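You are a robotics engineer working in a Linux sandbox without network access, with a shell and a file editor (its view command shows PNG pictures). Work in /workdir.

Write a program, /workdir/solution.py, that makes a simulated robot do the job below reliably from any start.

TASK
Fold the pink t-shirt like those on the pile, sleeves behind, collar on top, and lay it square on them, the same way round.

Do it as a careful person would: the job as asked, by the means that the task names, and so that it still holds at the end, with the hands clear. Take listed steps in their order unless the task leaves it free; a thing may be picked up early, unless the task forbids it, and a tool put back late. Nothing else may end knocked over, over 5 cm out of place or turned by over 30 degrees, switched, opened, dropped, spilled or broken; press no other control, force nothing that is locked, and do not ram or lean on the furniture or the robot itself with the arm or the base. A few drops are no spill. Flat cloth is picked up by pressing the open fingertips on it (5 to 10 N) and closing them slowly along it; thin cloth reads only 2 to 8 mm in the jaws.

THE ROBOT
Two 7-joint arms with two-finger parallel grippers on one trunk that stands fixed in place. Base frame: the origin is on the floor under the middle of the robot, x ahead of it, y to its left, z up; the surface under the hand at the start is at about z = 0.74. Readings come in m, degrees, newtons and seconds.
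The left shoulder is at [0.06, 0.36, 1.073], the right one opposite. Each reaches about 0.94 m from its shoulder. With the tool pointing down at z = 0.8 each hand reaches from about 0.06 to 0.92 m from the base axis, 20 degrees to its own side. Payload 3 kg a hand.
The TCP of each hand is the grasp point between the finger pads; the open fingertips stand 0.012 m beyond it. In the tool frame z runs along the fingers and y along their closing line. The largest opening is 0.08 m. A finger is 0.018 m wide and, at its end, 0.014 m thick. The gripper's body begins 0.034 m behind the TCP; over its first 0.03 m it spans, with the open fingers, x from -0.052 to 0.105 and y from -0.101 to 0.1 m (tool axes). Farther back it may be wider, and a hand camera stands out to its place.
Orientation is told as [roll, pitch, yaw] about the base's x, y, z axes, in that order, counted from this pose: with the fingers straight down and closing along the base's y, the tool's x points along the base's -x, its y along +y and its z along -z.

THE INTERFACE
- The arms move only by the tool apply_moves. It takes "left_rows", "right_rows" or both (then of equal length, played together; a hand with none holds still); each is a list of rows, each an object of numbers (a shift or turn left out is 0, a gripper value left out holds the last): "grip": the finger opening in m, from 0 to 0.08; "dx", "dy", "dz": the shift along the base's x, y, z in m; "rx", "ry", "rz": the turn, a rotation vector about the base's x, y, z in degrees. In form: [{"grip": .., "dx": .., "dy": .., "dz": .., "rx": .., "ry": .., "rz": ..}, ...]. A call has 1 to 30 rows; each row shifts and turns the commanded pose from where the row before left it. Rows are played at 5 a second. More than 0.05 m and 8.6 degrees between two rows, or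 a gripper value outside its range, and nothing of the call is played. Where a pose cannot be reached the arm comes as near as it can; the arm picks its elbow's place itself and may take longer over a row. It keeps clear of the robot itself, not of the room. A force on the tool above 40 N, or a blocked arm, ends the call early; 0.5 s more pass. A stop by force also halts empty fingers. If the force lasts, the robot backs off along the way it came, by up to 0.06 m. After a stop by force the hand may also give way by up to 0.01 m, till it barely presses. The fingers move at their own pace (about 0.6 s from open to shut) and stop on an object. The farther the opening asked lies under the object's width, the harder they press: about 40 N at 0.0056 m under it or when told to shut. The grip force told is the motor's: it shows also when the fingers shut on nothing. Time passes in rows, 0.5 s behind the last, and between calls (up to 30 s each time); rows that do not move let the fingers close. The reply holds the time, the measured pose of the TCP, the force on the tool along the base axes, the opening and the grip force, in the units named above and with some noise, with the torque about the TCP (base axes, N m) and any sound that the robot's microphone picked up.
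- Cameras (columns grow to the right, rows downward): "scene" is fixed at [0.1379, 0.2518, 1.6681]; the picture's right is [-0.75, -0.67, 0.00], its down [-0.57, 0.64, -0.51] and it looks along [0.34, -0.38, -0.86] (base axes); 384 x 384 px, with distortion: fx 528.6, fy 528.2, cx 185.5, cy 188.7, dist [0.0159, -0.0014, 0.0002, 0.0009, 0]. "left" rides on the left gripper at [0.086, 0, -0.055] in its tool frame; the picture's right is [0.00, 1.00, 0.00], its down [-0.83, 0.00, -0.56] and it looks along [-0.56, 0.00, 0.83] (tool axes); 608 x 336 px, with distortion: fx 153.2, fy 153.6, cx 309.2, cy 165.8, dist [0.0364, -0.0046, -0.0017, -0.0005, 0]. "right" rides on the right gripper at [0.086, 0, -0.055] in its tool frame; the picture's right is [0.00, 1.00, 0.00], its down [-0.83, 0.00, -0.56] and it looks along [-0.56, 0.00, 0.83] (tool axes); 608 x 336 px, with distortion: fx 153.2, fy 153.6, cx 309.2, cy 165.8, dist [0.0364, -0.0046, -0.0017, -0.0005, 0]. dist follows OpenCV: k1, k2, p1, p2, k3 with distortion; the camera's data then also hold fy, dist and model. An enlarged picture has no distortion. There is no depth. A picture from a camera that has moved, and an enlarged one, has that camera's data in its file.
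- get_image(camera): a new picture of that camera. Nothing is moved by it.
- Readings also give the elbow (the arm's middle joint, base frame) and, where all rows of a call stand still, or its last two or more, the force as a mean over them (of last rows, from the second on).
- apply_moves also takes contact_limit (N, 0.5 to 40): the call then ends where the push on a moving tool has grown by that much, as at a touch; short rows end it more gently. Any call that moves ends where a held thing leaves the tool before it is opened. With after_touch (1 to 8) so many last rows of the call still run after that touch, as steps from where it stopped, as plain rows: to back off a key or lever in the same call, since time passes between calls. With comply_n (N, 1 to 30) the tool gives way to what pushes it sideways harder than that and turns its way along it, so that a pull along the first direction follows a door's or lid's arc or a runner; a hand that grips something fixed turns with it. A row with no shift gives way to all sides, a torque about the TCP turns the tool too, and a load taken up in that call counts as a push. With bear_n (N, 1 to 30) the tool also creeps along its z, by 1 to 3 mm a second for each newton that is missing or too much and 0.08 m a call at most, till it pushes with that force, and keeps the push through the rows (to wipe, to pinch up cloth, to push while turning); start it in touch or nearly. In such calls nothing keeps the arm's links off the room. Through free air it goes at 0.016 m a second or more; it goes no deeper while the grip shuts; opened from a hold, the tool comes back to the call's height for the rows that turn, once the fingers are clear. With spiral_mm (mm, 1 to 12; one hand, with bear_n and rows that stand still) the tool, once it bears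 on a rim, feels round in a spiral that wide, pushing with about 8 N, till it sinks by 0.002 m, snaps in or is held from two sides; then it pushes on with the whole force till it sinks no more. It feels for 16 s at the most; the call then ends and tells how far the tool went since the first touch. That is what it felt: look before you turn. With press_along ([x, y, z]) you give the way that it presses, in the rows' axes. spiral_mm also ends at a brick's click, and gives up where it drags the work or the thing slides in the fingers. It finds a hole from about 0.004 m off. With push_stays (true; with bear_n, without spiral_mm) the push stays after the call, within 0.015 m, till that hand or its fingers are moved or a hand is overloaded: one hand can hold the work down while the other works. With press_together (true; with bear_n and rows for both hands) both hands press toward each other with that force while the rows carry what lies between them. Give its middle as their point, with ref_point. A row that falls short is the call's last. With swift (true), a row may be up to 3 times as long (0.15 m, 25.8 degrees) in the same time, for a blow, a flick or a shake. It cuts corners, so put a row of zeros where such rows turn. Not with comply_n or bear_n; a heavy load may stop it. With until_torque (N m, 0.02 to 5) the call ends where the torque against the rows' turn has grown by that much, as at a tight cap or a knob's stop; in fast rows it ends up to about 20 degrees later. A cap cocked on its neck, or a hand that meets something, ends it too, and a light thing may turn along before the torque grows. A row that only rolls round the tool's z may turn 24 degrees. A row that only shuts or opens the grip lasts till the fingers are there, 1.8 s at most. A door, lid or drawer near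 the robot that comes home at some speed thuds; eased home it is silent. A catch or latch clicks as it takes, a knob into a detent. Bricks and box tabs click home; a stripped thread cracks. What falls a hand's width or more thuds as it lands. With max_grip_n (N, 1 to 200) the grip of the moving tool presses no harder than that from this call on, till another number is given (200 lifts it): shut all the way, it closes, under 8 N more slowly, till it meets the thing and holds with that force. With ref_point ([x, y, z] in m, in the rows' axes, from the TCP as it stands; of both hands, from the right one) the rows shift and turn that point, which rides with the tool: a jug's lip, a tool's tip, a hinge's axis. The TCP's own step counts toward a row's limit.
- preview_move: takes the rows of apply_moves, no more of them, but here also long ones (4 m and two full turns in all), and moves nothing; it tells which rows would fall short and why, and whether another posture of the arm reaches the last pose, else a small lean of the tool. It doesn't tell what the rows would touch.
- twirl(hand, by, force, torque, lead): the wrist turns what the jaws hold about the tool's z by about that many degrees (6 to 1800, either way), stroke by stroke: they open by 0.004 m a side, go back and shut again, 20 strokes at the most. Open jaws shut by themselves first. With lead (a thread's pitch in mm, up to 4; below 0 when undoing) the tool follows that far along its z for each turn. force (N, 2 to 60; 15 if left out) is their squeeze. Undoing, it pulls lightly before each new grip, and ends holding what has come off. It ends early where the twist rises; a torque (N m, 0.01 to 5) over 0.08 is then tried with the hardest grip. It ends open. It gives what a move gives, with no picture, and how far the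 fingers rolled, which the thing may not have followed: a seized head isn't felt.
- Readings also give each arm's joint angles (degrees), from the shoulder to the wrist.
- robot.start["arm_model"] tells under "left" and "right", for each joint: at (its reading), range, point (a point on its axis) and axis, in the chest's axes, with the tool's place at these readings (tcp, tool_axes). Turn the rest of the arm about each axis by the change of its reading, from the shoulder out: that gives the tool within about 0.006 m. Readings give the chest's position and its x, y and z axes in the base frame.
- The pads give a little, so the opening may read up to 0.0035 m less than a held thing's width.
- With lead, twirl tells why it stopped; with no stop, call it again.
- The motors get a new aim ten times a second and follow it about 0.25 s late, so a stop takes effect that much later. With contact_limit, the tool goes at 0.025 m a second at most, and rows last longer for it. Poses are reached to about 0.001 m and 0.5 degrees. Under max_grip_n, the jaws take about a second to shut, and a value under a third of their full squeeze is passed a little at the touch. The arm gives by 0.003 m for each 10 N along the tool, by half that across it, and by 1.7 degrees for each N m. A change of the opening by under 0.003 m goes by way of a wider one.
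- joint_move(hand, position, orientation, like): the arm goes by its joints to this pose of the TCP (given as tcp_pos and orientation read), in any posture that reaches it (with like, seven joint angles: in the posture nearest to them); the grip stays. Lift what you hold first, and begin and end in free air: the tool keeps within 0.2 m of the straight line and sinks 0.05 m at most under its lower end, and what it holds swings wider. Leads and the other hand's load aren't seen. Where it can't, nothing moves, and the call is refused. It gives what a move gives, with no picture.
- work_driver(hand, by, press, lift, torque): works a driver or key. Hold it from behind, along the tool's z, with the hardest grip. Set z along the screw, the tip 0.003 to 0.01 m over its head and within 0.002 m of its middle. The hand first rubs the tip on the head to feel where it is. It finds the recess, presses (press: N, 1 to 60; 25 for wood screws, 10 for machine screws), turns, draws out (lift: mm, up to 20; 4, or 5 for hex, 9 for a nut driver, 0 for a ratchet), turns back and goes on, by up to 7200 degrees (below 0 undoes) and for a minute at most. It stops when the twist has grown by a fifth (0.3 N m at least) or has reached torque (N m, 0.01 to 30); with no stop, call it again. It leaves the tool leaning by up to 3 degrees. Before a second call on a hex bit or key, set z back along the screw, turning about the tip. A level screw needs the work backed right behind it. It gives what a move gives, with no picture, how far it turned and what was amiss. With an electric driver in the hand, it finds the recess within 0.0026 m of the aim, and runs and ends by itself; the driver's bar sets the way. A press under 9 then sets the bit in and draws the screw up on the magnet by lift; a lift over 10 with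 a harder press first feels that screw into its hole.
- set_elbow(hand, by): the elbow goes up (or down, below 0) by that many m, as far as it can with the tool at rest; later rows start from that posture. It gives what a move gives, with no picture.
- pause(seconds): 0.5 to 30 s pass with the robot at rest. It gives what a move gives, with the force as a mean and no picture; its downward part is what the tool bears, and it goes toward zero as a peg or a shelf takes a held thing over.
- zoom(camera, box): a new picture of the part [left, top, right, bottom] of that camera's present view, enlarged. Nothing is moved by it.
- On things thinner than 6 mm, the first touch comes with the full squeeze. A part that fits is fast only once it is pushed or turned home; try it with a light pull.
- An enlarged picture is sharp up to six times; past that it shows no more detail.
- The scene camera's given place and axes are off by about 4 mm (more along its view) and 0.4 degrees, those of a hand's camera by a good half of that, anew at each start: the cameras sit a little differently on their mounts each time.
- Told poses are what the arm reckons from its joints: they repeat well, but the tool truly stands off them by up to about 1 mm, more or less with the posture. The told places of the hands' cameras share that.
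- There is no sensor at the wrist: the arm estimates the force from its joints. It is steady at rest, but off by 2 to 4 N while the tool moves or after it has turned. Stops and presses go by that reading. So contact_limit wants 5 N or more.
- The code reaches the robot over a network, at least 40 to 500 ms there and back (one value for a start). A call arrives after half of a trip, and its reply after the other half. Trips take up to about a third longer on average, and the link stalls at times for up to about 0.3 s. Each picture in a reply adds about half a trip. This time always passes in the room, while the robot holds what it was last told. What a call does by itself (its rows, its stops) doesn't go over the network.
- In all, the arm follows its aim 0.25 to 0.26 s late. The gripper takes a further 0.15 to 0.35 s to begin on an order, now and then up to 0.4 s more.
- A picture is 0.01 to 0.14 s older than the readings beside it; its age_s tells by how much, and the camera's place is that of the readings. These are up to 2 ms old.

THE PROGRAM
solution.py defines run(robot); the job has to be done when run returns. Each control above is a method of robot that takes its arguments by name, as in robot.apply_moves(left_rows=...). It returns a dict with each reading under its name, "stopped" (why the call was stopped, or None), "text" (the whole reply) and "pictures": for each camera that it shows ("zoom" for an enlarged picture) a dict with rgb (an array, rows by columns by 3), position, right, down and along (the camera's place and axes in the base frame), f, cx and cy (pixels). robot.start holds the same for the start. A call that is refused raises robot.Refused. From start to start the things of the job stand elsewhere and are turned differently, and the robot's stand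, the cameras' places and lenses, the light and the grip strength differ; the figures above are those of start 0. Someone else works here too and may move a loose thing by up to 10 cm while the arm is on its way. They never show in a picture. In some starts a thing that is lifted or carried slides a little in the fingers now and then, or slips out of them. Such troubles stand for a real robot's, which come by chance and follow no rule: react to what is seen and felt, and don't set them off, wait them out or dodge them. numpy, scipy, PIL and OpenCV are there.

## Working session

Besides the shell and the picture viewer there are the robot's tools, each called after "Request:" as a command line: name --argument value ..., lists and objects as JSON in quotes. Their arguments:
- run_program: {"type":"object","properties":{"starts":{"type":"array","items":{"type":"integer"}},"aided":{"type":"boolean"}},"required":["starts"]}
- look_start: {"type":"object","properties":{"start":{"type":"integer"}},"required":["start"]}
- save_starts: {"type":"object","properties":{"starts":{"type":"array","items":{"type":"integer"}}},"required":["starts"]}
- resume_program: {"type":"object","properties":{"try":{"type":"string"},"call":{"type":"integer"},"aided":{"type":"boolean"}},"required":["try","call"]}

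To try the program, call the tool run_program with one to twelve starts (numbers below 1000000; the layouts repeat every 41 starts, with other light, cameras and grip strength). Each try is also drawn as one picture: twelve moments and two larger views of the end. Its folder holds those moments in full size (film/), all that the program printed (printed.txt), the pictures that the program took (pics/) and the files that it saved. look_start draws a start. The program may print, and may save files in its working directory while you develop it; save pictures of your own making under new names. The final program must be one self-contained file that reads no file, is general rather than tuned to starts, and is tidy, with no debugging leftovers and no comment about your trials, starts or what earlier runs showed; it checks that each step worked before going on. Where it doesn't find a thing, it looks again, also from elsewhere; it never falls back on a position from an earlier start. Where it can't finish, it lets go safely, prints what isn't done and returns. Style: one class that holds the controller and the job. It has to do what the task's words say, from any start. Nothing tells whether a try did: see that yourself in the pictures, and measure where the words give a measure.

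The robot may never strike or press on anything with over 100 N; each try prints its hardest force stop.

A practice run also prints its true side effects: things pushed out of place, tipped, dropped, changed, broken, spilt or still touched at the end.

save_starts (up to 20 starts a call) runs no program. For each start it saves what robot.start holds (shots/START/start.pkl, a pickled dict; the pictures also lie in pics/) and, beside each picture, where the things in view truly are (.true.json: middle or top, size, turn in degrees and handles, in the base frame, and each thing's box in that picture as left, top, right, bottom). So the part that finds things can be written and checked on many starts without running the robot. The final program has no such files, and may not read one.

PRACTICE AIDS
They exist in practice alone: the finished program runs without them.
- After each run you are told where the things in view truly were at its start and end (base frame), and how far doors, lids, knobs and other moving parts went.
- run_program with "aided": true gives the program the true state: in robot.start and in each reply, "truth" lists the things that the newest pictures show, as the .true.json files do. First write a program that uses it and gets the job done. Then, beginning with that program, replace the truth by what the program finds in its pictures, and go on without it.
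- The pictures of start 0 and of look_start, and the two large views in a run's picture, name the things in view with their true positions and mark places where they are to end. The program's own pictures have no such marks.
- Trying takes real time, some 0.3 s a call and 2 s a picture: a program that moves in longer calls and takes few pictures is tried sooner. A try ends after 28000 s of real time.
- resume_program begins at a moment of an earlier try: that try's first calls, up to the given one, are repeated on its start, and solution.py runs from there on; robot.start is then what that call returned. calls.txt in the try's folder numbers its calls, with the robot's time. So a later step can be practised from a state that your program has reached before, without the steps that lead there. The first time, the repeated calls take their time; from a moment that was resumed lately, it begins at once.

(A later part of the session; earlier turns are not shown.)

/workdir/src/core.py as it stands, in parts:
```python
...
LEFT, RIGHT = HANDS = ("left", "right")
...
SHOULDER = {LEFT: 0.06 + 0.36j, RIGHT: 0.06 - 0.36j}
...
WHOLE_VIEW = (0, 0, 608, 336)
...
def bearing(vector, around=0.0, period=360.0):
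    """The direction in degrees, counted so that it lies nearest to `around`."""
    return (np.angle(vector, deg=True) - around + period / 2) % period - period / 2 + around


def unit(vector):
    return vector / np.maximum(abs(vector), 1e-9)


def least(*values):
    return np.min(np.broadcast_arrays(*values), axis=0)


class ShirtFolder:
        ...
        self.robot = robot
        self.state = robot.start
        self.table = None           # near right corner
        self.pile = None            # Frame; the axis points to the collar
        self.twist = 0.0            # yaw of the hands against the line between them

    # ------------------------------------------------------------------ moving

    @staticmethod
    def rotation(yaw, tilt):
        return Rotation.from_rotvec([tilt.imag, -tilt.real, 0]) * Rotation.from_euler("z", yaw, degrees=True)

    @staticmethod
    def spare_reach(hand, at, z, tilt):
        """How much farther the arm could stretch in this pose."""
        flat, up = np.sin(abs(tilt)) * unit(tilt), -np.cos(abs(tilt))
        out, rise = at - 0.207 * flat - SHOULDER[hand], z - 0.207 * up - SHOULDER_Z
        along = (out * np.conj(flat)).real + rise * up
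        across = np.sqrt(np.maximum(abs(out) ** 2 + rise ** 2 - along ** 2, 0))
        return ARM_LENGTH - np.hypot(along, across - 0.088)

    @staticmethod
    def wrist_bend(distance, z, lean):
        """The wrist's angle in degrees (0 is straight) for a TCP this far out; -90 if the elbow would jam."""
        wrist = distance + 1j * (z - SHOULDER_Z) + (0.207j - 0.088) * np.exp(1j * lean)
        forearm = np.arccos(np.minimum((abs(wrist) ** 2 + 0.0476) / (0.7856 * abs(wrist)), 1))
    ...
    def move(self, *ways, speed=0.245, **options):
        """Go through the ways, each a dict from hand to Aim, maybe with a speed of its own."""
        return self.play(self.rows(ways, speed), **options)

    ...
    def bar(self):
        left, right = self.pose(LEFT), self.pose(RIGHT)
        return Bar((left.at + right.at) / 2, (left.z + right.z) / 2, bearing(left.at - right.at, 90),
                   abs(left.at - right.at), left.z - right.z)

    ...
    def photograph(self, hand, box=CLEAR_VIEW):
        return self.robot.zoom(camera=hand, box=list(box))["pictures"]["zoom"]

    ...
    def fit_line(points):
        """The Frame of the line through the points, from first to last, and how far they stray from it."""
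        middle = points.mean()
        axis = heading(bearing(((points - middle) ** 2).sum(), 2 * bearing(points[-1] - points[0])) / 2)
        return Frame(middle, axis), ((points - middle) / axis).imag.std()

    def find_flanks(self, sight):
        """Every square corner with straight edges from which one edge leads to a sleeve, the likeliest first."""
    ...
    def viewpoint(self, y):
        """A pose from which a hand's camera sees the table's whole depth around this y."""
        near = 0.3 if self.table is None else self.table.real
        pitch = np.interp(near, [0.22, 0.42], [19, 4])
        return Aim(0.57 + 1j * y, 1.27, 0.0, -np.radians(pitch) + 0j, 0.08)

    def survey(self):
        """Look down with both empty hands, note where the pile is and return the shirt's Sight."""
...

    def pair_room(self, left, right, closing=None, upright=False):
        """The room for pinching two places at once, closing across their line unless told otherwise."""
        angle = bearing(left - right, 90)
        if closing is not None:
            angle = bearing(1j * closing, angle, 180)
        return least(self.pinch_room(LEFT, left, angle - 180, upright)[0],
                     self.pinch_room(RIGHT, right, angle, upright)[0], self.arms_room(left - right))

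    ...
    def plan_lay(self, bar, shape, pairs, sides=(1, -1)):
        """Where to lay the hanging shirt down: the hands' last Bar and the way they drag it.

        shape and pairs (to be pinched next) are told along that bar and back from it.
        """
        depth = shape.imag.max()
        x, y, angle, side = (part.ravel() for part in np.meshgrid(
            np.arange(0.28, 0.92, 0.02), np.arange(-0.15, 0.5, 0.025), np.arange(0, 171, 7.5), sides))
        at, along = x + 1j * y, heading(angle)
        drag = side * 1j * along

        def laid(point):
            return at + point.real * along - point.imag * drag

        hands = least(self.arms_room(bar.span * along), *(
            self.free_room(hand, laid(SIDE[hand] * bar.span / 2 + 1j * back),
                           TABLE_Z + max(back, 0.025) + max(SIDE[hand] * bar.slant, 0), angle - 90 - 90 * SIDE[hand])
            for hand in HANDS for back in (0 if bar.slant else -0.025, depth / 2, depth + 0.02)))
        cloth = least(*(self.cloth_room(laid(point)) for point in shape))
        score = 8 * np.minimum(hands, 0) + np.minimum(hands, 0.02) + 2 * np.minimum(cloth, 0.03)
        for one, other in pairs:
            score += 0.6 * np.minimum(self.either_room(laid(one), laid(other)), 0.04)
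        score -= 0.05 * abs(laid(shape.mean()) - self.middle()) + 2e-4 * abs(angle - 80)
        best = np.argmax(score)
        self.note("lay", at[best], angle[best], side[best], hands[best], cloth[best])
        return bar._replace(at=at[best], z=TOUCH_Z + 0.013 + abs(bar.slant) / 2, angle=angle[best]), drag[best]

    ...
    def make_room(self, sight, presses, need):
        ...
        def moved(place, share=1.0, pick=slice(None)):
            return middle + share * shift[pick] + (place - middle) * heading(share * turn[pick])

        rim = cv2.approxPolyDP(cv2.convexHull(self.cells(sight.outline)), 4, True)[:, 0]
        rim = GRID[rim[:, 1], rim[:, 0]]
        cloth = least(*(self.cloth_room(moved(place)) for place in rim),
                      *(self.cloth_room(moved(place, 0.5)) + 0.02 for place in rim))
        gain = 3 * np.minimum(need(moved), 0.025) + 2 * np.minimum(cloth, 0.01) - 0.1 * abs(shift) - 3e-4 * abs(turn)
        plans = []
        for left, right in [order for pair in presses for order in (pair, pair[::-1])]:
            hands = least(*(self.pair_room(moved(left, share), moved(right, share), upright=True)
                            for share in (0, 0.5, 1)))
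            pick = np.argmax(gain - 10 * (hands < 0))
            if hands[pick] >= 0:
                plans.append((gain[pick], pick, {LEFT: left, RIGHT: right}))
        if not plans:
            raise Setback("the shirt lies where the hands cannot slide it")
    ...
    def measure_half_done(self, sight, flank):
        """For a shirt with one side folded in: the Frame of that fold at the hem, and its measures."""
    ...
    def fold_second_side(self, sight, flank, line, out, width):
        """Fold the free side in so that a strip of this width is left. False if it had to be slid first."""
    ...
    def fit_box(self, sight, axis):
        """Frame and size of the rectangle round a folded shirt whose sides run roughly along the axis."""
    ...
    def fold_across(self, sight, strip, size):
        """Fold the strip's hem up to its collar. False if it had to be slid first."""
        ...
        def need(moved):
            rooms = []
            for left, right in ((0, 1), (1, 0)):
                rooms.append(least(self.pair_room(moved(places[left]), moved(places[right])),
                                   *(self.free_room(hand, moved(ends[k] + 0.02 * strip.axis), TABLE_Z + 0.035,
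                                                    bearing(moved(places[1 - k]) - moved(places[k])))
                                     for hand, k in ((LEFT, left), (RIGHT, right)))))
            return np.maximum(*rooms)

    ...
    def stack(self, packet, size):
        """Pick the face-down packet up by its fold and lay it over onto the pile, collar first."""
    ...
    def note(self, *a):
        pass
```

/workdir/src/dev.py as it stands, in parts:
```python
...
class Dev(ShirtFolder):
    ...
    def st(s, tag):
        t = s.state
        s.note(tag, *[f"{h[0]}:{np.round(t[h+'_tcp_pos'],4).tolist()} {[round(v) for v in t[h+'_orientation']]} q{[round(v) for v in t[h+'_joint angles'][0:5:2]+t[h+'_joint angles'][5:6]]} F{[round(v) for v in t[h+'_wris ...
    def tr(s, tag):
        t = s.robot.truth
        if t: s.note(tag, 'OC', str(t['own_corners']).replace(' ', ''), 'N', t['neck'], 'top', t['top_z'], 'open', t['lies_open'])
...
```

```bash
cd /workdir && cat src/dev.py src/j1.py; cat dev/fake.py dev/off.py dev/sv.py dev/big.py
```

```text
import time, pickle, traceback
class Spy:
    def __init__(s, r): s.r = r; s.start = r.start; s.Refused = r.Refused; s.calls = 0; s.truth = None; s.t = r.start.get('t', 0)
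    def __getattr__(s, n):
        def f(**k):
            o = getattr(s.r, n)(**k); s.calls += 1; s.t = o.get('t', s.t)
            for t in o.get('truth') or []:
                if t['name'] == 'pink t-shirt': s.truth = t
            for p in o['pictures'].values(): p['truth'] = o.get('truth')
            if n != 'preview_move' and (o['stopped'] or 'out of reach' in o['text']): s.log('STOP', (o['stopped'] or '')[:110], [l for l in o['text'].split('\n') if 'reach' in l])
            return o
        return f
class Dev(ShirtFolder):
    def __init__(s, robot):
        super().__init__(Spy(robot)); s.t0 = time.time(); s.n = 0; s.robot.log = s.note
        if 'left_tcp_pos' not in s.state: s.state = s.robot.pause(seconds=0.5)
    def note(s, *a):
        f = lambda x: np.round(x, 3) if isinstance(x, (float, complex, np.ndarray)) else x
        print(f"[{s.robot.calls} t={s.robot.t:.0f} w={time.time()-s.t0:.0f}]", *map(f, a), file=open('log.txt', 'a'))
    def st(s, tag):
        t = s.state
        s.note(tag, *[f"{h[0]}:{np.round(t[h+'_tcp_pos'],4).tolist()} {[round(v) for v in t[h+'_orientation']]} q{[round(v) for v in t[h+'_joint angles'][0:5:2]+t[h+'_joint angles'][5:6]]} F{[round(v) for v in t[h+'_wrist_force']]} o={t[h+'_opening']}".replace(', ', ',') for h in HANDS])
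    def tr(s, tag):
        t = s.robot.truth
        if t: s.note(tag, 'OC', str(t['own_corners']).replace(' ', ''), 'N', t['neck'], 'top', t['top_z'], 'open', t['lies_open'])
    def photograph(s, hand, *a):
        p = super().photograph(hand, *a); s.n += 1; name = f'v{s.n:02d}_{traceback.extract_stack()[-2].name.strip("<>").replace("listcomp","survey")}_{hand[0]}'
        p['table'] = s.table; p['pile'] = s.pile and tuple(s.pile); p['call'] = s.robot.calls
        cv2.imwrite(name + '.png', p['rgb'][..., ::-1]); pickle.dump(p, open(name + '.pkl', 'wb')); return p
    def survey(s, *a):
        o = super().survey(*a); s.note(f'survey v{s.n-1:02d}', 'area', len(o.points) * CELL ** 2, 'table', s.table, 'pile', s.pile.at, float(bearing(s.pile.axis))); s.tr(' '); return o
    def pinch(s, *a, **k):
        try: super().pinch(*a, **k)
        finally: s.st('pinch'); s.tr(' ')
class J(Dev):
    def after_lift(s):
        s.tr('hang')
        if s.var: s.shake([LEFT], *((0.07,) if s.var == 1 else (0j, -0.08))); s.tr('shaken')
    def after_taut(s, bar):
        s.st('taut'); s.tr(' ')
        if s.var: s.shake(HANDS, *((0.06j * heading(bar.angle),) if s.var == 1 else (0j, 0.08))); s.tr('shaken')
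    def job(s):
        sight = s.survey(); s.var = round(s.robot.truth['centre'][0] * 1000) % 3; s.note('var', s.var); hs = 0
        while s.robot.t < 100 and hs < 2:
            oc = np.array([complex(*c[:2]) for c in s.robot.truth['own_corners']])
            free = [abs(sight.outline - c).min() < 0.02 and (abs(sight.points - c) < 0.04).sum() * CELL ** 2 < 0.45 * np.pi * 0.04 ** 2 for c in oc]
            g = [s.grasp_place(sight, c) for c in oc]
            ok = [(i, j) for i, j, d in ((0, 3, 0.29), (1, 2, 0.29), (0, 1, 0.2), (2, 3, 0.2), (0, 3, 0.18), (1, 2, 0.18)) if free[i] and free[j] and abs(oc[i] - oc[j]) > d and s.robot.truth['lies_open'] > 0.3]
            s.note('free', free, [(p, round(float(s.either_room(g[p[0]], g[p[1]])), 3)) for p in ok])
            ok = [p for p in ok if s.either_room(g[p[0]], g[p[1]]) > -0.02]
            try:
                if ok and sum(ok[0]) == 3:
                    s.lay_by_side(g[ok[0][0]], g[ok[0][1]]); hs += 1
                else:
                    if ok: s.pinch_pair(g[ok[0][0]], g[ok[0][1]]); D, lo = (0.47, 0.35) if ok[0] == (0, 1) else (0.35, 0.5)
                    else: s.draw_out(sight); D, lo = 0.37, 0.58
                    bar = s.lift_taut(D, lo); w = bar.span / 2
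                    shape = np.array([-w, w, 0.2 + D * 1j, -0.2 + D * 1j])
                    end, drag = s.plan_lay(bar, shape, [(0.18 + 0.32j, -0.18 + 0.32j)]); s.lay(end, drag, D); s.let_go(drag)
            except Setback as e:
                s.note('SETBACK', e); s.st(' '); s.nudge(HANDS, {'grip': 0.06}); s.move({h: s.pose(h)._replace(z=max(s.pose(h).z, 0.9)) for h in HANDS})
            sight = s.survey()
def run(robot): J(robot).job()
# kinematic dry run to catch coding errors
import pickle,sys,os,numpy as np
from scipy.spatial.transform import Rotation as Rot
ld=lambda f: pickle.load(open(f,'rb'))
class R:
    class Refused(Exception): pass
    def __init__(s,pl,pr):
        s.start=ld('/workdir/shots/0/start.pkl'); s.s=dict(s.start); s.s.update(pictures={},stopped=None,text=''); s.p={'left':[ld(f) for f in pl],'right':[ld(pr)]}; s.k={'left':0,'right':0}
    def apply_moves(s,**k):
        for h in('left','right'):
            rows=k.get(h+'_rows',[]); assert len(rows)<=30
            for r in rows:
                assert all(isinstance(v,(float,int)) for v in r.values()),r
                d=np.array([r.get(a,0) for a in('dx','dy','dz')]); w=np.array([r.get(a,0) for a in('rx','ry','rz')]); m=3 if k.get('swift') else 1
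                assert np.linalg.norm(d)<=.05*m and np.linalg.norm(w)<=8.6*m,r
                s.s[h+'_tcp_pos']=(s.s[h+'_tcp_pos']+d).tolist(); s.s[h+'_orientation']=(Rot.from_rotvec(w,degrees=True)*Rot.from_euler('xyz',s.s[h+'_orientation'],degrees=True)).as_euler('xyz',degrees=True).tolist()
                if 'grip' in r: s.s[h+'_opening']=max(r['grip'],.003)
        s.s['t']+=.7+.2*max(len(k.get(h+'_rows',[])) for h in('left','right')); return dict(s.s)
    def preview_move(s,**k): return dict(stopped=None,text='every row is in reach',pictures={})
    def pause(s,**k): return dict(s.s)
    joint_move=set_elbow=pause
    def zoom(s,camera,box):
        p=dict(s.p[camera][s.k[camera]%len(s.p[camera])]); s.k[camera]+=1; return dict(stopped=None,text='',pictures={'zoom':p},truth=p['truth'])
r=R([os.path.abspath(f) for f in sys.argv[2:]],os.path.abspath(sys.argv[1])); os.system('rm -rf /tmp/fk; mkdir /tmp/fk'); os.chdir('/tmp/fk'); g={}; exec(compile(open('/workdir/solution.py').read(),'/workdir/solution.py','exec'),g)
try: g['run'](r)
finally: os.system('cut -c1-200 log.txt | grep -v " OC " | tail -40')
import pickle,glob,sys,time
exec(open('/workdir/src/core.py').read())
def ld(f): return pickle.load(open(f,'rb'))
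class Fake: start=ld('/workdir/shots/0/start.pkl')
def top(p,z=CLOTH_Z): return np.nan_to_num(np.dstack(ShirtFolder.sample(p,GRID,z)[::-1])-1).astype('u1').copy()
def sheet(ims,cols,f='/workdir/m.png'):
    ims=list(ims)
    while len(ims)%cols: ims.append(ims[0]*0)
    cv2.imwrite(f,np.vstack([np.hstack(ims[i:i+cols]) for i in range(0,len(ims),cols)]))
# ortho sheet of survey pictures: sv.py cols files...
exec(open('/workdir/dev/off.py').read())
import re
ims=[]
for f in sorted(sys.argv[2:],key=lambda f:[int(x) for x in re.findall(r'\d+',f)]):
    p=ld(f); t=[t for t in p['truth'] or [] if t['name']=='pink t-shirt']; im=top(p)
    if t:
        t=t[0]; c=complex(*t['centre'][:2])
        for k,q in enumerate(t['own_corners']+[t['neck']]): cv2.circle(im,ShirtFolder.cells(complex(*q[:2])),3,[(0,255,0),(0,255,0),(0,255,255),(0,255,255),(255,255,255)][k],1)
    else:
        s=ShirtFolder(Fake); s.table=p['table']; s.pile=Frame(*p['pile']); si=s.find_shirt(p); c=si.points.mean() if si else .55+.1j
    s=ShirtFolder(Fake); s.table=p.get('table'); s.pile=Frame(*(p.get('pile') or (0.423-0.375j,heading(7)))); si=s.find_shirt(p)
    for k,fl in enumerate(s.find_flanks(si) if si else []):
        cv2.arrowedLine(im,s.cells(fl.hem),s.cells(fl.sleeve),(255,255,0) if k==0 else (255,0,0),1,tipLength=.04)
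    co,mf=s.find_collar(si); cv2.polylines(im,[s.cells(co.at+co.axis*np.r_[NECKLINE[::-1].conj(),NECKLINE])],False,(0,255,0))
    im=cv2.getRectSubPix(im,(310,310),tuple(map(float,ShirtFolder.cells(c))))[::-1,::-1].copy()
    cv2.putText(im,f.split('/')[-2].replace('start','')+' '+f.split('/')[-1][:7]+f" c{p.get('call')} m{mf*1000:.1f}",(3,12),0,.42,(0,255,255)); ims.append(im)
sheet(ims,int(sys.argv[1]))
# big.py cols size res files[@z]...
exec(open('/workdir/dev/off.py').read())
import re
ims=[]; size=float(sys.argv[2]); res=float(sys.argv[3])
for f in sorted(sys.argv[4:],key=lambda f:[int(x) for x in re.findall(r'\d+',f)]):
    z=CLOTH_Z
    if '@' in f: f,z=f.split('@'); z=float(z)
    p=ld(f); t=[t for t in p['truth'] or [] if t['name']=='pink t-shirt']
    if z>0.79: c=p['pile'][0]
    elif t: c=complex(*t[0]['centre'][:2])
    else:
        s=ShirtFolder(Fake); s.table=p['table']; s.pile=Frame(*p['pile']); si=s.find_shirt(p); c=si.points.mean() if si else .55+.1j
    a=np.arange(size/2,-size/2,-res); Z=c+a[:,None]+1j*a
    im=np.nan_to_num(np.dstack(ShirtFolder.sample(p,Z,z)[::-1])-1); im=np.clip(im*190/np.percentile(im[...,2],80),0,255).astype('u1').copy()
    px=lambda q:(round((size/2-(q-c).imag)/res),round((size/2-(q-c).real)/res))
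    for k,q in enumerate(t[0]['own_corners']+[t[0]['neck']] if t else []): cv2.circle(im,px(complex(*q[:2])),3,[(0,255,0),(0,255,0),(0,255,255),(0,255,255),(255,255,255)][k],1)
    if z>0.79: cv2.polylines(im,[np.array([px(q) for q in c+p['pile'][1]*ShirtFolder.rectangle(PILE_HALF)])],True,(0,255,0))
    cv2.line(im,(5,20),(5+round(.1/res),20),(0,255,255))
    cv2.putText(im,f.split('/')[-2].replace('start','')+' '+f.split('/')[-1][:-4]+f" c{p.get('call')}",(3,12),0,.42,(0,255,255)); ims.append(im)
sheet(ims,int(sys.argv[1]))
```

```bash
cd /workdir && ls runs/016_start7/ && cut -c1-220 runs/016_start7/log.txt | head -40; sed -n 30,42p runs/016_start7/calls.txt | cut -c1-160; python3 dev/sv.py 4 runs/016_start7/v*survey_l.pkl
```

```text
calls.txt
film
film.png
log.txt
pics
printed.txt
solution.py
v01_survey_l.pkl
v01_survey_l.png
v02_survey_r.pkl
v02_survey_r.png
v03_draw_out_r.pkl
v03_draw_out_r.png
v04_survey_l.pkl
v04_survey_l.png
v05_survey_r.pkl
v05_survey_r.png
v06_lay_by_side_l.pkl
v06_lay_by_side_l.png
v07_lay_by_side_l.pkl
v07_lay_by_side_l.png
v08_survey_l.pkl
v08_survey_l.png
v09_survey_r.pkl
v09_survey_r.png
[3 t=3 w=4] survey v01 area 0.033 table (0.23-0.562j) pile (0.405-0.248j) -16.0
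[3 t=3 w=4]   OC [[0.324,0.077,0.742],[0.413,0.063,0.754],[0.364,0.188,0.741],[0.408,0.021,0.741]] N [0.453, 0.196, 0.743] top 0.824 open 0.19
[3 t=3 w=4] var 0
[3 t=3 w=4] free [np.False_, np.False_, np.False_, np.False_] []
[5 t=9 w=28] STOP stopped in row 1 (left hand): the force on the tool changed by as much as was asked; the commanded pose now li []
[6 t=11 w=47] pinch l:[0.4762,0.2151,0.7565] [0,0,-29] q[12,5] F[0,0,5] o=0.0034 r:[0.5704,-0.299,1.2701] [0,13,0] q[6,0] F[-1,2,1] o=0.08
[6 t=11 w=47]   OC [[0.326,0.081,0.742],[0.416,0.069,0.755],[0.358,0.191,0.741],[0.413,0.026,0.741]] N [0.463, 0.21, 0.74] top 0.817 open 0.19
[7 t=15 w=89] hang OC [[0.411,0.053,0.893],[0.506,0.109,0.922],[0.48,0.213,1.192],[0.541,0.14,1.082]] N [0.505, 0.134, 1.364] top 1.399 open 0.1
[12 t=32 w=213] pinch l:[0.4992,0.4029,0.9795] [0,0,-90] q[5,-11] F[-1,1,0] o=0.0033 r:[0.4008,0.1119,0.7543] [0,0,53] q[39,14] F[1,1,2] o=0.0034
[12 t=32 w=213]   OC [[0.392,0.099,0.749],[0.486,0.201,0.742],[0.48,0.463,0.767],[0.527,0.306,0.741]] N [0.508, 0.402, 0.944] top 0.981 open 0.22
[15 t=40 w=293] STOP stopped in row 3 (left hand): the force on the tool changed by as much as was asked; the commanded pose now li []
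[15 t=40 w=293] taut 0.376 0.562
[16 t=42 w=302] taut l:[0.5854,0.3848,1.1796] [0,0,-108] q[8,-10] F[0,0,-2] o=0.0033 r:[0.4145,-0.1202,1.1803] [0,0,71] q[19,12] F[0,0,0] o=0.0034
[16 t=42 w=302]   OC [[0.41,-0.136,1.176],[0.428,0.041,0.911],[0.58,0.378,0.963],[0.53,0.156,0.947]] N [0.584, 0.36, 1.141] top 1.184 open 0.14
[16 t=42 w=302] lay (0.72+0.175j) 82.5 -1 0.02 0.097
[21 t=53 w=390] survey v04 area 0.107 table (0.23-0.562j) pile (0.406-0.249j) -14.0
[21 t=53 w=390]   OC [[0.687,-0.096,0.744],[0.439,0.108,0.753],[0.553,0.456,0.744],[0.535,0.227,0.741]] N [0.731, 0.416, 0.742] top 0.762 open 0.58
[21 t=53 w=390] free [np.True_, np.True_, np.True_, np.False_] [((1, 2), 0.101), ((0, 1), 0.045), ((1, 2), 0.101)]
[24 t=66 w=458] pinch l:[0.5581,0.4458,0.7546] [0,0,-106] q[7,-14] F[1,0,2] o=0.003 r:[0.4585,0.1108,0.7549] [0,0,74] q[39,10] F[1,-1,4] o=0.0042
[24 t=66 w=458]   OC [[0.679,-0.092,0.745],[0.455,0.103,0.753],[0.561,0.454,0.749],[0.534,0.228,0.741]] N [0.723, 0.42, 0.741] top 0.765 open 0.57
[27 t=72 w=512] taut 0.335 0.379
[28 t=73 w=520] taut l:[0.55,0.2996,1.3101] [0,0,-107] q[24,-15] F[1,1,-2] o=0.003 r:[0.4504,-0.036,1.2298] [0,0,74] q[25,13] F[0,-1,0] o=0.0042
[28 t=73 w=520]   OC [[0.447,-0.1,0.91],[0.447,-0.043,1.228],[0.552,0.308,1.305],[0.541,0.222,0.796]] N [0.589, 0.335, 1.045] top 1.316 open 0.11
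[28 t=73 w=520] lay (0.74+0.175j) 75.0 -1 0.009 0.119
[30 t=79 w=576] face up
[31 t=84 w=608] lay (0.34+0.3j) 82.5 1 0.011 0.067
[38 t=102 w=728] survey v08 area 0.139 table (0.23-0.562j) pile (0.406-0.249j) -16.0
[38 t=102 w=728]   OC [[0.617,0.014,0.742],[0.424,0.1,0.758],[0.56,0.444,0.753],[0.774,0.337,0.741]] N [0.575, 0.521, 0.742] top 0.778 open 0.75
30 79.4 s zoom
31 83.5 s apply_moves
32 90.5 s apply_moves
33 90.8 s zoom
34 95.5 s apply_moves
35 98.3 s apply_moves
36 102.4 s apply_moves
37 102.7 s zoom
38 103.1 s zoom
```

View /workdir/m.png

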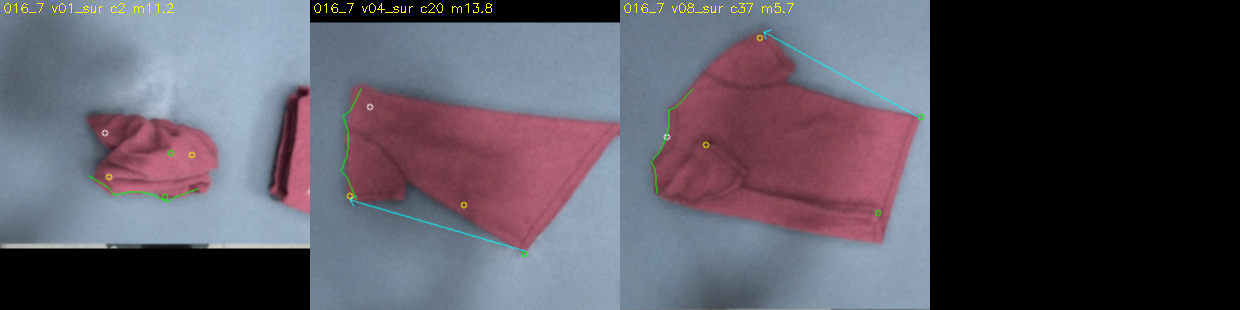

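View /workdir/start0/pics/000_scene.png

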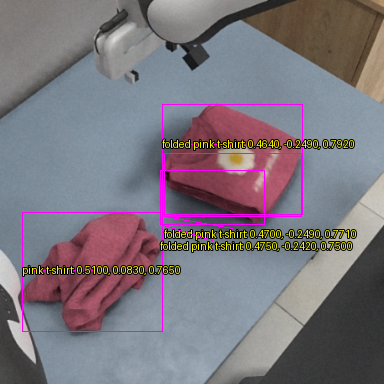

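```bash
cd /workdir && cat > src/j2.py <<'EOF'
class J(Dev):
    def hanging(s):
        s.st('hanging'); s.photograph(LEFT, WHOLE_VIEW); s.tr(' ')
    def job(s):
        s.table = 0.23-0.562j
        for k in range(3):
            sight = s.survey(); flank = s.find_flanks(sight)[0]
            line, out, mid = s.measure_half_done(sight, flank)
            if s.fold_second_side(sight, flank, line, out, np.clip(2 * mid, 0.198, 0.225)): break
        axis = line.axis
        for k in range(3):
            sight = s.survey()
            main = s.fit_line(sight.points)[0].axis; axis = main * np.sign((main / axis).real)
            strip, size = s.fit_box(sight, axis); s.note('strip', strip.at, float(bearing(strip.axis)), size)
            if s.fold_across(sight, strip, size): break
        sight = s.survey()
        packet, size = s.fit_box(sight, strip.axis); s.note('packet', packet.at, float(bearing(packet.axis)), size)
        s.stack(packet, size)
        s.move({RIGHT: s.viewpoint(-0.28)}); s.photograph(RIGHT); s.tr('end')
def run(robot): J(robot).job()
EOF
cat src/core.py src/dev.py src/j2.py > solution.py && python3 dev/fake.py runs/016_start7/v09_survey_r.pkl runs/016_start7/v08_survey_l.pkl
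```

```text
[3 t=2 w=0] survey v01 area 0.139 table (0.23-0.562j) pile (0.406-0.249j) -16.0
[3 t=2 w=0] half done 0.001 0.006 0.491 [0.266 0.273 0.372 0.126] -7.267
[6 t=8 w=0] pinch l:[0.7716,0.3305,0.7533] [0,0,-101] q[2,0,0,49] F[0,0,0] o=0.003 r:[0.6072,0.0302,0.7533] [0,0,79] q[15,5,0,58] F[0,0,0] o=0.003
[12 t=17 w=0] survey v03 area 0.139 table (0.23-0.562j) pile (0.406-0.249j) -16.0
[12 t=17 w=0] strip (0.572+0.281j) 73.438 (0.481+0.37j)
[12 t=17 w=1] slide (-0.02-0.08j) 52.5 0.013 0.049
[20 t=30 w=1] survey v05 area 0.139 table (0.23-0.562j) pile (0.406-0.249j) -16.0
[20 t=30 w=1] strip (0.572+0.281j) 73.438 (0.481+0.37j)
[20 t=30 w=1] slide (-0.02-0.08j) 52.5 0.013 0.049
[28 t=44 w=1] survey v07 area 0.139 table (0.23-0.562j) pile (0.406-0.249j) -16.0
[28 t=44 w=1] strip (0.572+0.281j) 73.438 (0.481+0.37j)
[28 t=44 w=2] slide (-0.02-0.08j) 52.5 0.013 0.049
[36 t=57 w=2] survey v09 area 0.139 table (0.23-0.562j) pile (0.406-0.249j) -16.0
[36 t=57 w=2] packet (0.571+0.282j) 72.81 (0.481+0.37j)
[39 t=62 w=2] pinch l:[0.57,0.17,1.27] [0,18,0] q[2,0,0,49] F[0,0,0] o=0.08 r:[0.5037,0.0654,0.7533] [0,0,-17] q[15,5,0,58] F[0,0,0] o=0.003
[41 t=72 w=2] hanging l:[0.57,0.17,1.27] [0,18,0] q[2,0,0,49] F[0,0,0] o=0.08 r:[0.6839,-0.3282,1.3205] [-2,-1,74] q[15,5,0,58] F[0,0,0] o=0.003
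```

Request:
resume_program --try "016_start7" --call 38 --aided true

```text
start 7: the program crashed; ended at 164 s after 24 calls; force stops 0; side effects: class tee is still touched; picture: runs/017_start7/film.png
truly, at the start (base frame, m): pink t-shirt middle [0.408, 0.096, 0.765], its own corners (two of the hem, then the upper outer ends) [[0.324, 0.077, 0.742], [0.413, 0.063, 0.754], [0.364, 0.188, 0.741], [0.408, 0.021, 0.741]], the middle of its top edge [0.453, 0.196, 0.743], 19% lying open; folded pink t-shirt middle [0.41, -0.244, 0.792], turned -104.0 degrees; folded pink t-shirt middle [0.41, -0.259, 0.771], turned -103.0 degrees; folded pink t-shirt middle [0.417, -0.252, 0.75], turned -105.0 degrees
truly, at the end (base frame, m): pink t-shirt middle [0.48, 0.265, 0.782], its own corners (two of the hem, then the upper outer ends) [[0.526, 0.297, 0.951], [0.456, 0.248, 0.927], [0.463, 0.338, 0.747], [0.438, 0.258, 0.753]], the middle of its top edge [0.428, 0.407, 0.742], 29% lying open
Traceback (most recent call last):
  File "solution.py", line 805, in run
    def run(robot): J(robot).job()
                    ~~~~~~~~~~~~^^
  File "solution.py", line 800, in job
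    if s.fold_across(sight, strip, size): break
       ~~~~~~~~~~~~~^^^^^^^^^^^^^^^^^^^^
  File "solution.py", line 721, in fold_across
    self.turn_over(hinges, radii, -strip.axis, dict.fromkeys(HANDS, 0), 0.02)
    ~~~~~~~~~~~~~~^^^^^^^^^^^^^^^^^^^^^^^^^^^^^^^^^^^^^^^^^^^^^^^^^^^^^^^^^^^
  File "solution.py", line 573, in turn_over
    self.move(*ways, speed=0.16)
    ~~~~~~~~~^^^^^^^^^^^^^^^^^^^
  File "solution.py", line 165, in move
    return self.play(self.rows(ways, speed), **options)
           ~~~~~~~~~^^^^^^^^^^^^^^^^^^^^^^^^^^^^^^^^^^^
  File "solution.py", line 160, in play
    raise Setback(stopped or "a pose was out of reach")
<run_path>.Setback: stopped in row 16 (left hand): the arm was blocked (forearm on something outside); the commanded pose is now the measured one
```

```bash
cd /workdir && cut -c1-250 runs/017_start7/log.txt; python3 dev/big.py 3 0.64 0.0016 runs/017_start7/v*survey_l.pkl
```

```text
[3 t=105 w=3] survey v01 area 0.14 table (0.23-0.562j) pile (0.406-0.248j) -14.0
[3 t=105 w=3]   OC [[0.617,0.014,0.742],[0.424,0.1,0.758],[0.56,0.444,0.753],[0.774,0.337,0.741]] N [0.575, 0.521, 0.742] top 0.778 open 0.75
[3 t=105 w=3] half done 0.001 0.006 0.491 [0.266 0.273 0.372 0.127] -7.449
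[6 t=113 w=19] pinch l:[0.7721,0.3316,0.7554] [0,0,-101] q[3,0,0,42] F[0,1,5] o=0.0032 r:[0.6072,0.03,0.7548] [0,0,79] q[18,19,-24,39] F[-2,0,3] o=0.0033
[6 t=113 w=19]   OC [[0.605,0.017,0.743],[0.445,0.089,0.756],[0.566,0.435,0.752],[0.774,0.337,0.743]] N [0.58, 0.512, 0.742] top 0.777 open 0.74
[12 t=129 w=83] survey v03 area 0.097 table (0.23-0.562j) pile (0.406-0.248j) -16.0
[12 t=129 w=83]   OC [[0.513,0.04,0.757],[0.445,0.089,0.756],[0.565,0.436,0.749],[0.493,0.39,0.755]] N [0.58, 0.512, 0.742] top 0.777 open 0.53
[12 t=129 w=83] strip (0.515+0.289j) 79.922 (0.491+0.208j)
[12 t=129 w=84] slide (-0-0.08j) 37.5 0.027 0.101
[14 t=137 w=99] STOP stopped in row 1 (left hand): the force on the tool changed by as much as was asked; the commanded pose now li []
[20 t=147 w=134] survey v05 area 0.098 table (0.23-0.562j) pile (0.406-0.248j) -14.0
[20 t=147 w=134]   OC [[0.662,0.009,0.756],[0.583,0.008,0.753],[0.464,0.356,0.747],[0.436,0.277,0.753]] N [0.431, 0.426, 0.742] top 0.776 open 0.54
[20 t=147 w=134] strip (0.516+0.208j) 117.106 (0.493+0.209j)
[23 t=159 w=162] pinch l:[0.7001,0.0409,0.7561] [0,0,-159] q[-12,55,-64,61] F[1,0,5] o=0.003 r:[0.5386,-0.019,0.7563] [0,0,21] q[13,21,-28,29] F[0,0,6] o=0.0034
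[23 t=159 w=162]   OC [[0.681,0.004,0.77],[0.585,-0.01,0.753],[0.463,0.338,0.747],[0.438,0.257,0.753]] N [0.428, 0.407, 0.742] top 0.776 open 0.52
[24 t=164 w=199] STOP stopped in row 16 (left hand): the arm was blocked (forearm on something outside); the commanded pose is now t ['right hand out of reach, approached as far as the arm can: row 15 (row 15: the arm would meet the other arm; short 
```

View /workdir/m.png

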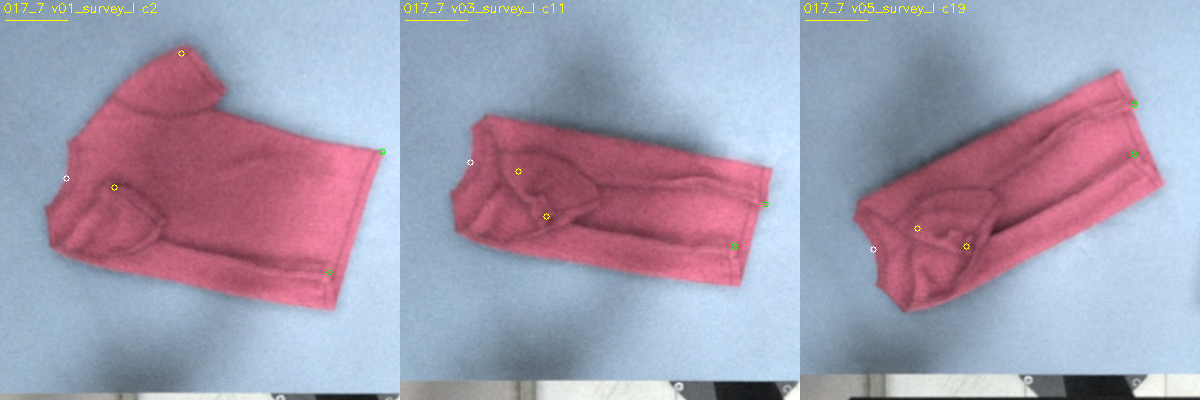

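View /workdir/runs/017_start7/film.png

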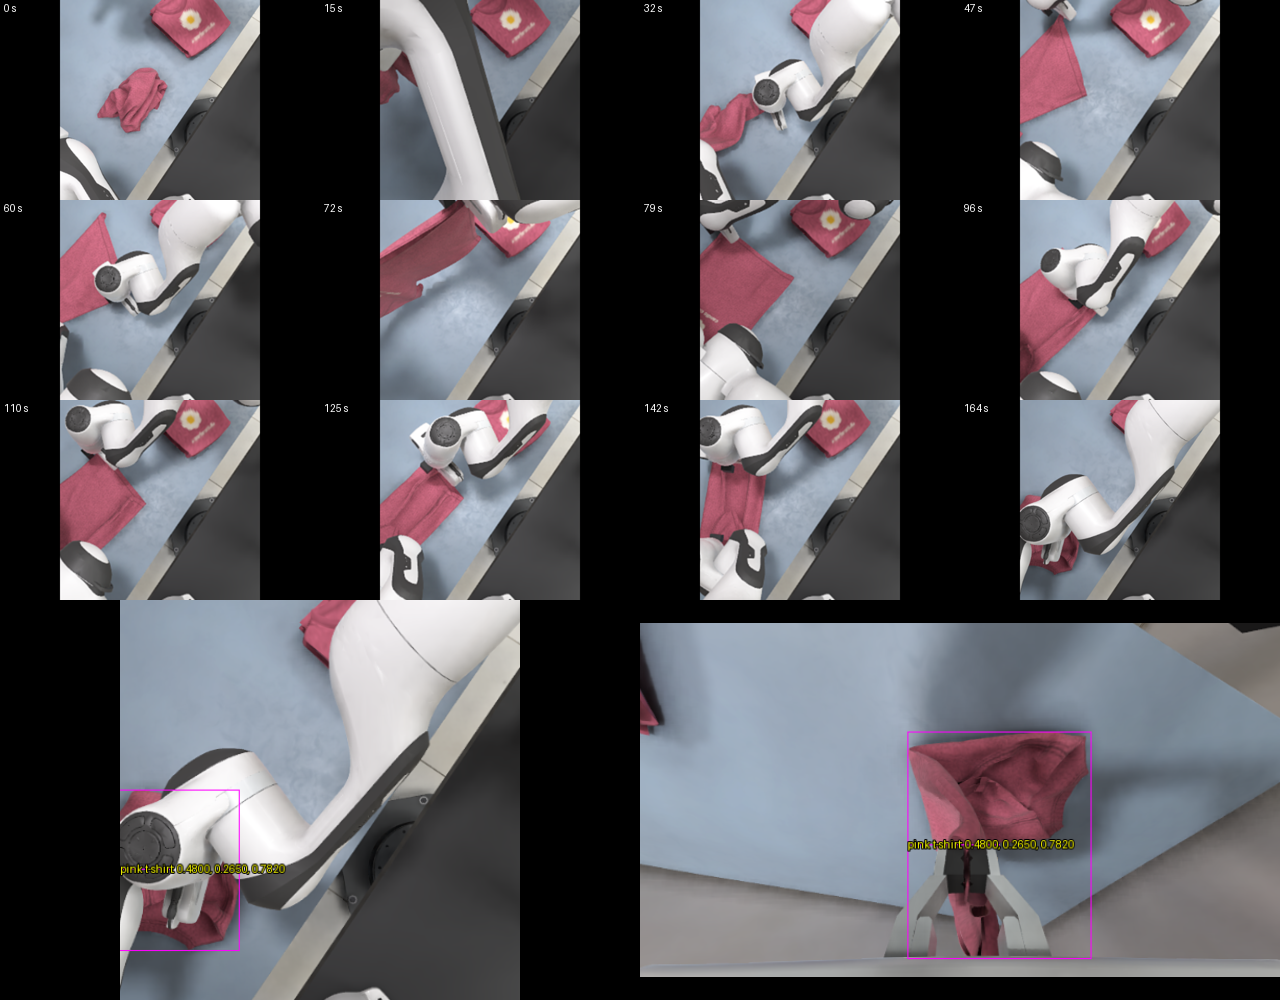

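```bash
cd /workdir && python3 - <<'EOF'
s=open('src/core.py').read()
old=s[s.index('    @staticmethod\n    def arms_room'):s.index('    def pair_room')]
new='''    @staticmethod
    def arms_room(left, right):
        """Positive where each hand keeps clear of the other arm and the wrists can turn far enough."""
        room = (85 - abs(bearing(left - right, 80) - 80)) * 0.002
        for hand, own, other in ((LEFT, left, right), (RIGHT, right, left)):
            local = (other - own) / unit(own - SHOULDER[hand])
            room = np.minimum(room, np.hypot(np.maximum(local.real, 0), local.imag) - 0.155)
        return room

'''
s=s.replace(old,new).replace('self.arms_room(left - right)','self.arms_room(left, right)').replace('self.arms_room(bar.span * along)','self.arms_room(laid(bar.span / 2 + 0j), laid(-bar.span / 2 + 0j))')
s=s.replace('''                rooms.append(least(self.pair_room(moved(places[left]), moved(places[right])),
''','''                rooms.append(least(self.pair_room(moved(places[left]), moved(places[right])),
                                   self.arms_room(moved(ends[left]), moved(ends[right])),
''')
open('src/core.py','w').write(s)
j=open('src/j2.py').read()
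a=j.index('        for k in range(3):'); b=j.index('        for k in range(3):',a+10)
open('src/j3.py','w').write(j[:a]+'        axis = 1j\n'+j[b:])
EOF
cat src/core.py src/dev.py src/j3.py > solution.py && python3 dev/fake.py runs/016_start7/v09_survey_r.pkl runs/017_start7/v03_survey_l.pkl | head -5; cat runs/017_start7/calls.txt | sed -n 36,54p
```

```text
[3 t=2 w=0] survey v01 area 0.097 table (0.23-0.562j) pile (0.406-0.249j) -16.0
[3 t=2 w=0] strip (0.515+0.289j) 79.922 (0.491+0.208j)
[3 t=2 w=0] slide (0.04-0.18j) 60.0 -0.006 0.095
[11 t=17 w=1] survey v03 area 0.097 table (0.23-0.562j) pile (0.406-0.249j) -16.0
[11 t=17 w=1] strip (0.515+0.289j) 79.922 (0.491+0.208j)
36 102.4 s apply_moves
37 102.7 s zoom
38 103.1 s zoom
39 105.1 s apply_moves
40 105.4 s zoom
41 105.8 s zoom
42 110.2 s apply_moves
43 111.9 s apply_moves
44 113.2 s apply_moves
45 116.9 s apply_moves
46 122.7 s apply_moves
47 125.0 s apply_moves
48 129.2 s apply_moves
49 129.5 s zoom
50 130.0 s zoom
51 134.7 s apply_moves
52 136.7 s apply_moves
53 138.1 s apply_moves
54 140.5 s apply_moves
```

```bash
cd /workdir && sed 's/^        plans = \[\]$/        plans = []; N=need(moved); [print(t, round(N[(turn==t)\&(cloth>0)].max(),3), np.round(shift[(turn==t)\&(cloth>0)][np.argmax(gain[(turn==t)\&(cloth>0)])],2)) for t in np.unique(turn)]/' solution.py > /tmp/s.py && cp solution.py /tmp/keep.py && cp /tmp/s.py solution.py && python3 dev/fake.py runs/016_start7/v09_survey_r.pkl runs/017_start7/v03_survey_l.pkl | head -45 | cut -c1-100| grep -v '^\[' | head -25; cp /tmp/keep.py solution.py
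```

```text
-90.0 -0.01 (0.04-0.2j)
-82.5 -0.013 (0.04-0.2j)
-75.0 -0.017 (0.02-0.2j)
-67.5 -0.027 (-0-0.2j)
-60.0 -0.038 (-0.02-0.18j)
-52.5 -0.041 (-0.04-0.16j)
-45.0 -0.063 (-0.04-0.14j)
-37.5 -0.076 (-0.04-0.14j)
-30.0 -0.085 (-0.06-0.12j)
-22.5 -0.081 (-0.08-0.12j)
-15.0 -0.074 (-0.1-0.12j)
-7.5 -0.065 (-0.12-0.12j)
0.0 -0.059 (-0.1-0.14j)
7.5 -0.06 (-0.1-0.14j)
15.0 -0.068 (-0.06-0.14j)
22.5 -0.083 (-0.06-0.12j)
30.0 -0.076 (0.08-0.2j)
37.5 -0.056 (0.06-0.2j)
45.0 -0.036 (0.02-0.2j)
52.5 -0.017 (0.04-0.2j)
60.0 -0.006 (0.04-0.18j)
67.5 -0.015 (0.04-0.08j)
75.0 -0.022 (0.06-0j)
82.5 -0.031 (0.06-0.2j)
90.0 -0.036 (0.06-0.2j)
```

```bash
cd /workdir && ls dev shots shots/0 shots/0/pics; grep -h "survey v01" runs/01[5-6]_start*/log.txt | cut -c1-120; python3 - <<'EOF'
import json,glob
for k in range(20):
    f=glob.glob(f'/workdir/shots/{k}/pics/*scene.true.json')[0]; t=json.load(open(f)); t=t if isinstance(t,list) else t.get('things',t)
    if k==0: print(t[1])
    p=[x for x in t if 'folded' in x['name']]; s=[x for x in t if x['name']=='pink t-shirt']
    print(k,p[0]['centre'] if p else None,{kk:v for kk,v in p[0].items() if 'turn' in kk or 'yaw' in kk} if p else None,s[0]['centre'] if s else None)
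EOF
```

```text
dev:
base.py
big.py
e1.py
e10.py
e2.py
e3.py
e4.py
e5.py
e6.py
e7.py
e8.py
e9.py
fake.py
mont.py
o.py
off.py
ortho0.py
sv.py
vis.py

shots:
0
1
10
11
12
13
14
15
16
17
18
19
2
3
4
5
6
7
8
9

shots/0:
pics
start.pkl

shots/0/pics:
000_left.json
000_left.png
000_left.true.json
000_right.json
000_right.png
000_right.true.json
000_scene.json
000_scene.png
000_scene.true.json
[3 t=2 w=56] survey v01 area 0.033 table (0.232-0.61j) pile (0.465-0.25j) 14.0
[3 t=2 w=4] survey v01 area 0.033 table (0.228-0.61j) pile (0.456-0.338j) 10.0
[3 t=2 w=4] survey v01 area 0.035 table (0.282-0.71j) pile (0.497-0.38j) -6.0
[3 t=2 w=55] survey v01 area 0.032 table (0.232-0.66j) pile (0.491-0.269j) 15.0
[3 t=2 w=3] survey v01 area 0.033 table (0.228-0.71j) pile (0.472-0.436j) 7.0
[3 t=2 w=56] survey v01 area 0.034 table (0.23-0.666j) pile (0.423-0.375j) 7.0
[3 t=2 w=3] survey v01 area 0.035 table (0.428-0.658j) pile (0.621-0.269j) 21.0
[3 t=2 w=5] survey v01 area 0.034 table (0.332-0.606j) pile (0.56-0.294j) 21.0
[3 t=2 w=3] survey v01 area 0.034 table (0.436-0.66j) pile (0.703-0.289j) 28.0
[3 t=3 w=4] survey v01 area 0.033 table (0.23-0.562j) pile (0.405-0.248j) -16.0
[3 t=2 w=3] survey v01 area 0.035 table (0.434-0.658j) pile (0.721-0.42j) 24.0
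[3 t=3 w=56] survey v01 area 0.033 table (0.332-0.562j) pile (0.559-0.196j) 13.0
{'name': 'folded pink t-shirt', 'centre': [0.464, -0.249, 0.792], 'size': [0.215, 0.244, 0.021], 'yaw': -76.0, 'tilt': 0, 'foot_top_z': [0.781, 0.802], 'box': [162, 104, 302, 214]}
0 [0.464, -0.249, 0.792] {'yaw': -76.0} [0.51, 0.083, 0.765]
1 [0.459, -0.338, 0.792] {'yaw': -80.0} [0.474, 0.058, 0.765]
2 [0.475, -0.436, 0.792] {'yaw': -83.0} [0.449, -0.088, 0.765]
3 [0.422, -0.373, 0.792] {'yaw': -82.0} [0.455, 0.027, 0.765]
4 [0.621, -0.265, 0.792] {'yaw': -68.0} [0.683, 0.035, 0.765]
5 [0.561, -0.294, 0.792] {'yaw': -70.0} [0.565, 0.033, 0.765]
6 [0.704, -0.287, 0.792] {'yaw': -62.0} [0.636, -0.014, 0.765]
7 [0.41, -0.244, 0.792] {'yaw': -104.0} [0.408, 0.096, 0.765]
8 [0.72, -0.419, 0.792] {'yaw': -66.0} [0.621, -0.025, 0.765]
9 [0.558, -0.197, 0.792] {'yaw': -77.0} [0.559, 0.174, 0.765]
10 [0.496, -0.379, 0.792] {'yaw': -96.0} [0.517, -0.093, 0.765]
11 [0.494, -0.271, 0.792] {'yaw': -74.0} [0.506, -0.038, 0.765]
12 [0.536, -0.408, 0.792] {'yaw': -93.0} [0.523, -0.015, 0.765]
13 [0.486, -0.29, 0.792] {'yaw': -105.0} [0.515, 0.047, 0.765]
14 [0.49, -0.347, 0.792] {'yaw': -80.0} [0.48, 0.045, 0.765]
15 [0.589, -0.203, 0.792] {'yaw': -96.0} [0.551, 0.096, 0.765]
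16 [0.632, -0.379, 0.792] {'yaw': -86.0} [0.634, 0.033, 0.765]
17 [0.656, -0.258, 0.792] {'yaw': -82.0} [0.6, 0.016, 0.765]
18 [0.466, -0.461, 0.792] {'yaw': -84.0} [0.427, -0.015, 0.765]
19 [0.407, -0.331, 0.792] {'yaw': -93.0} [0.445, 0.036, 0.765]
```

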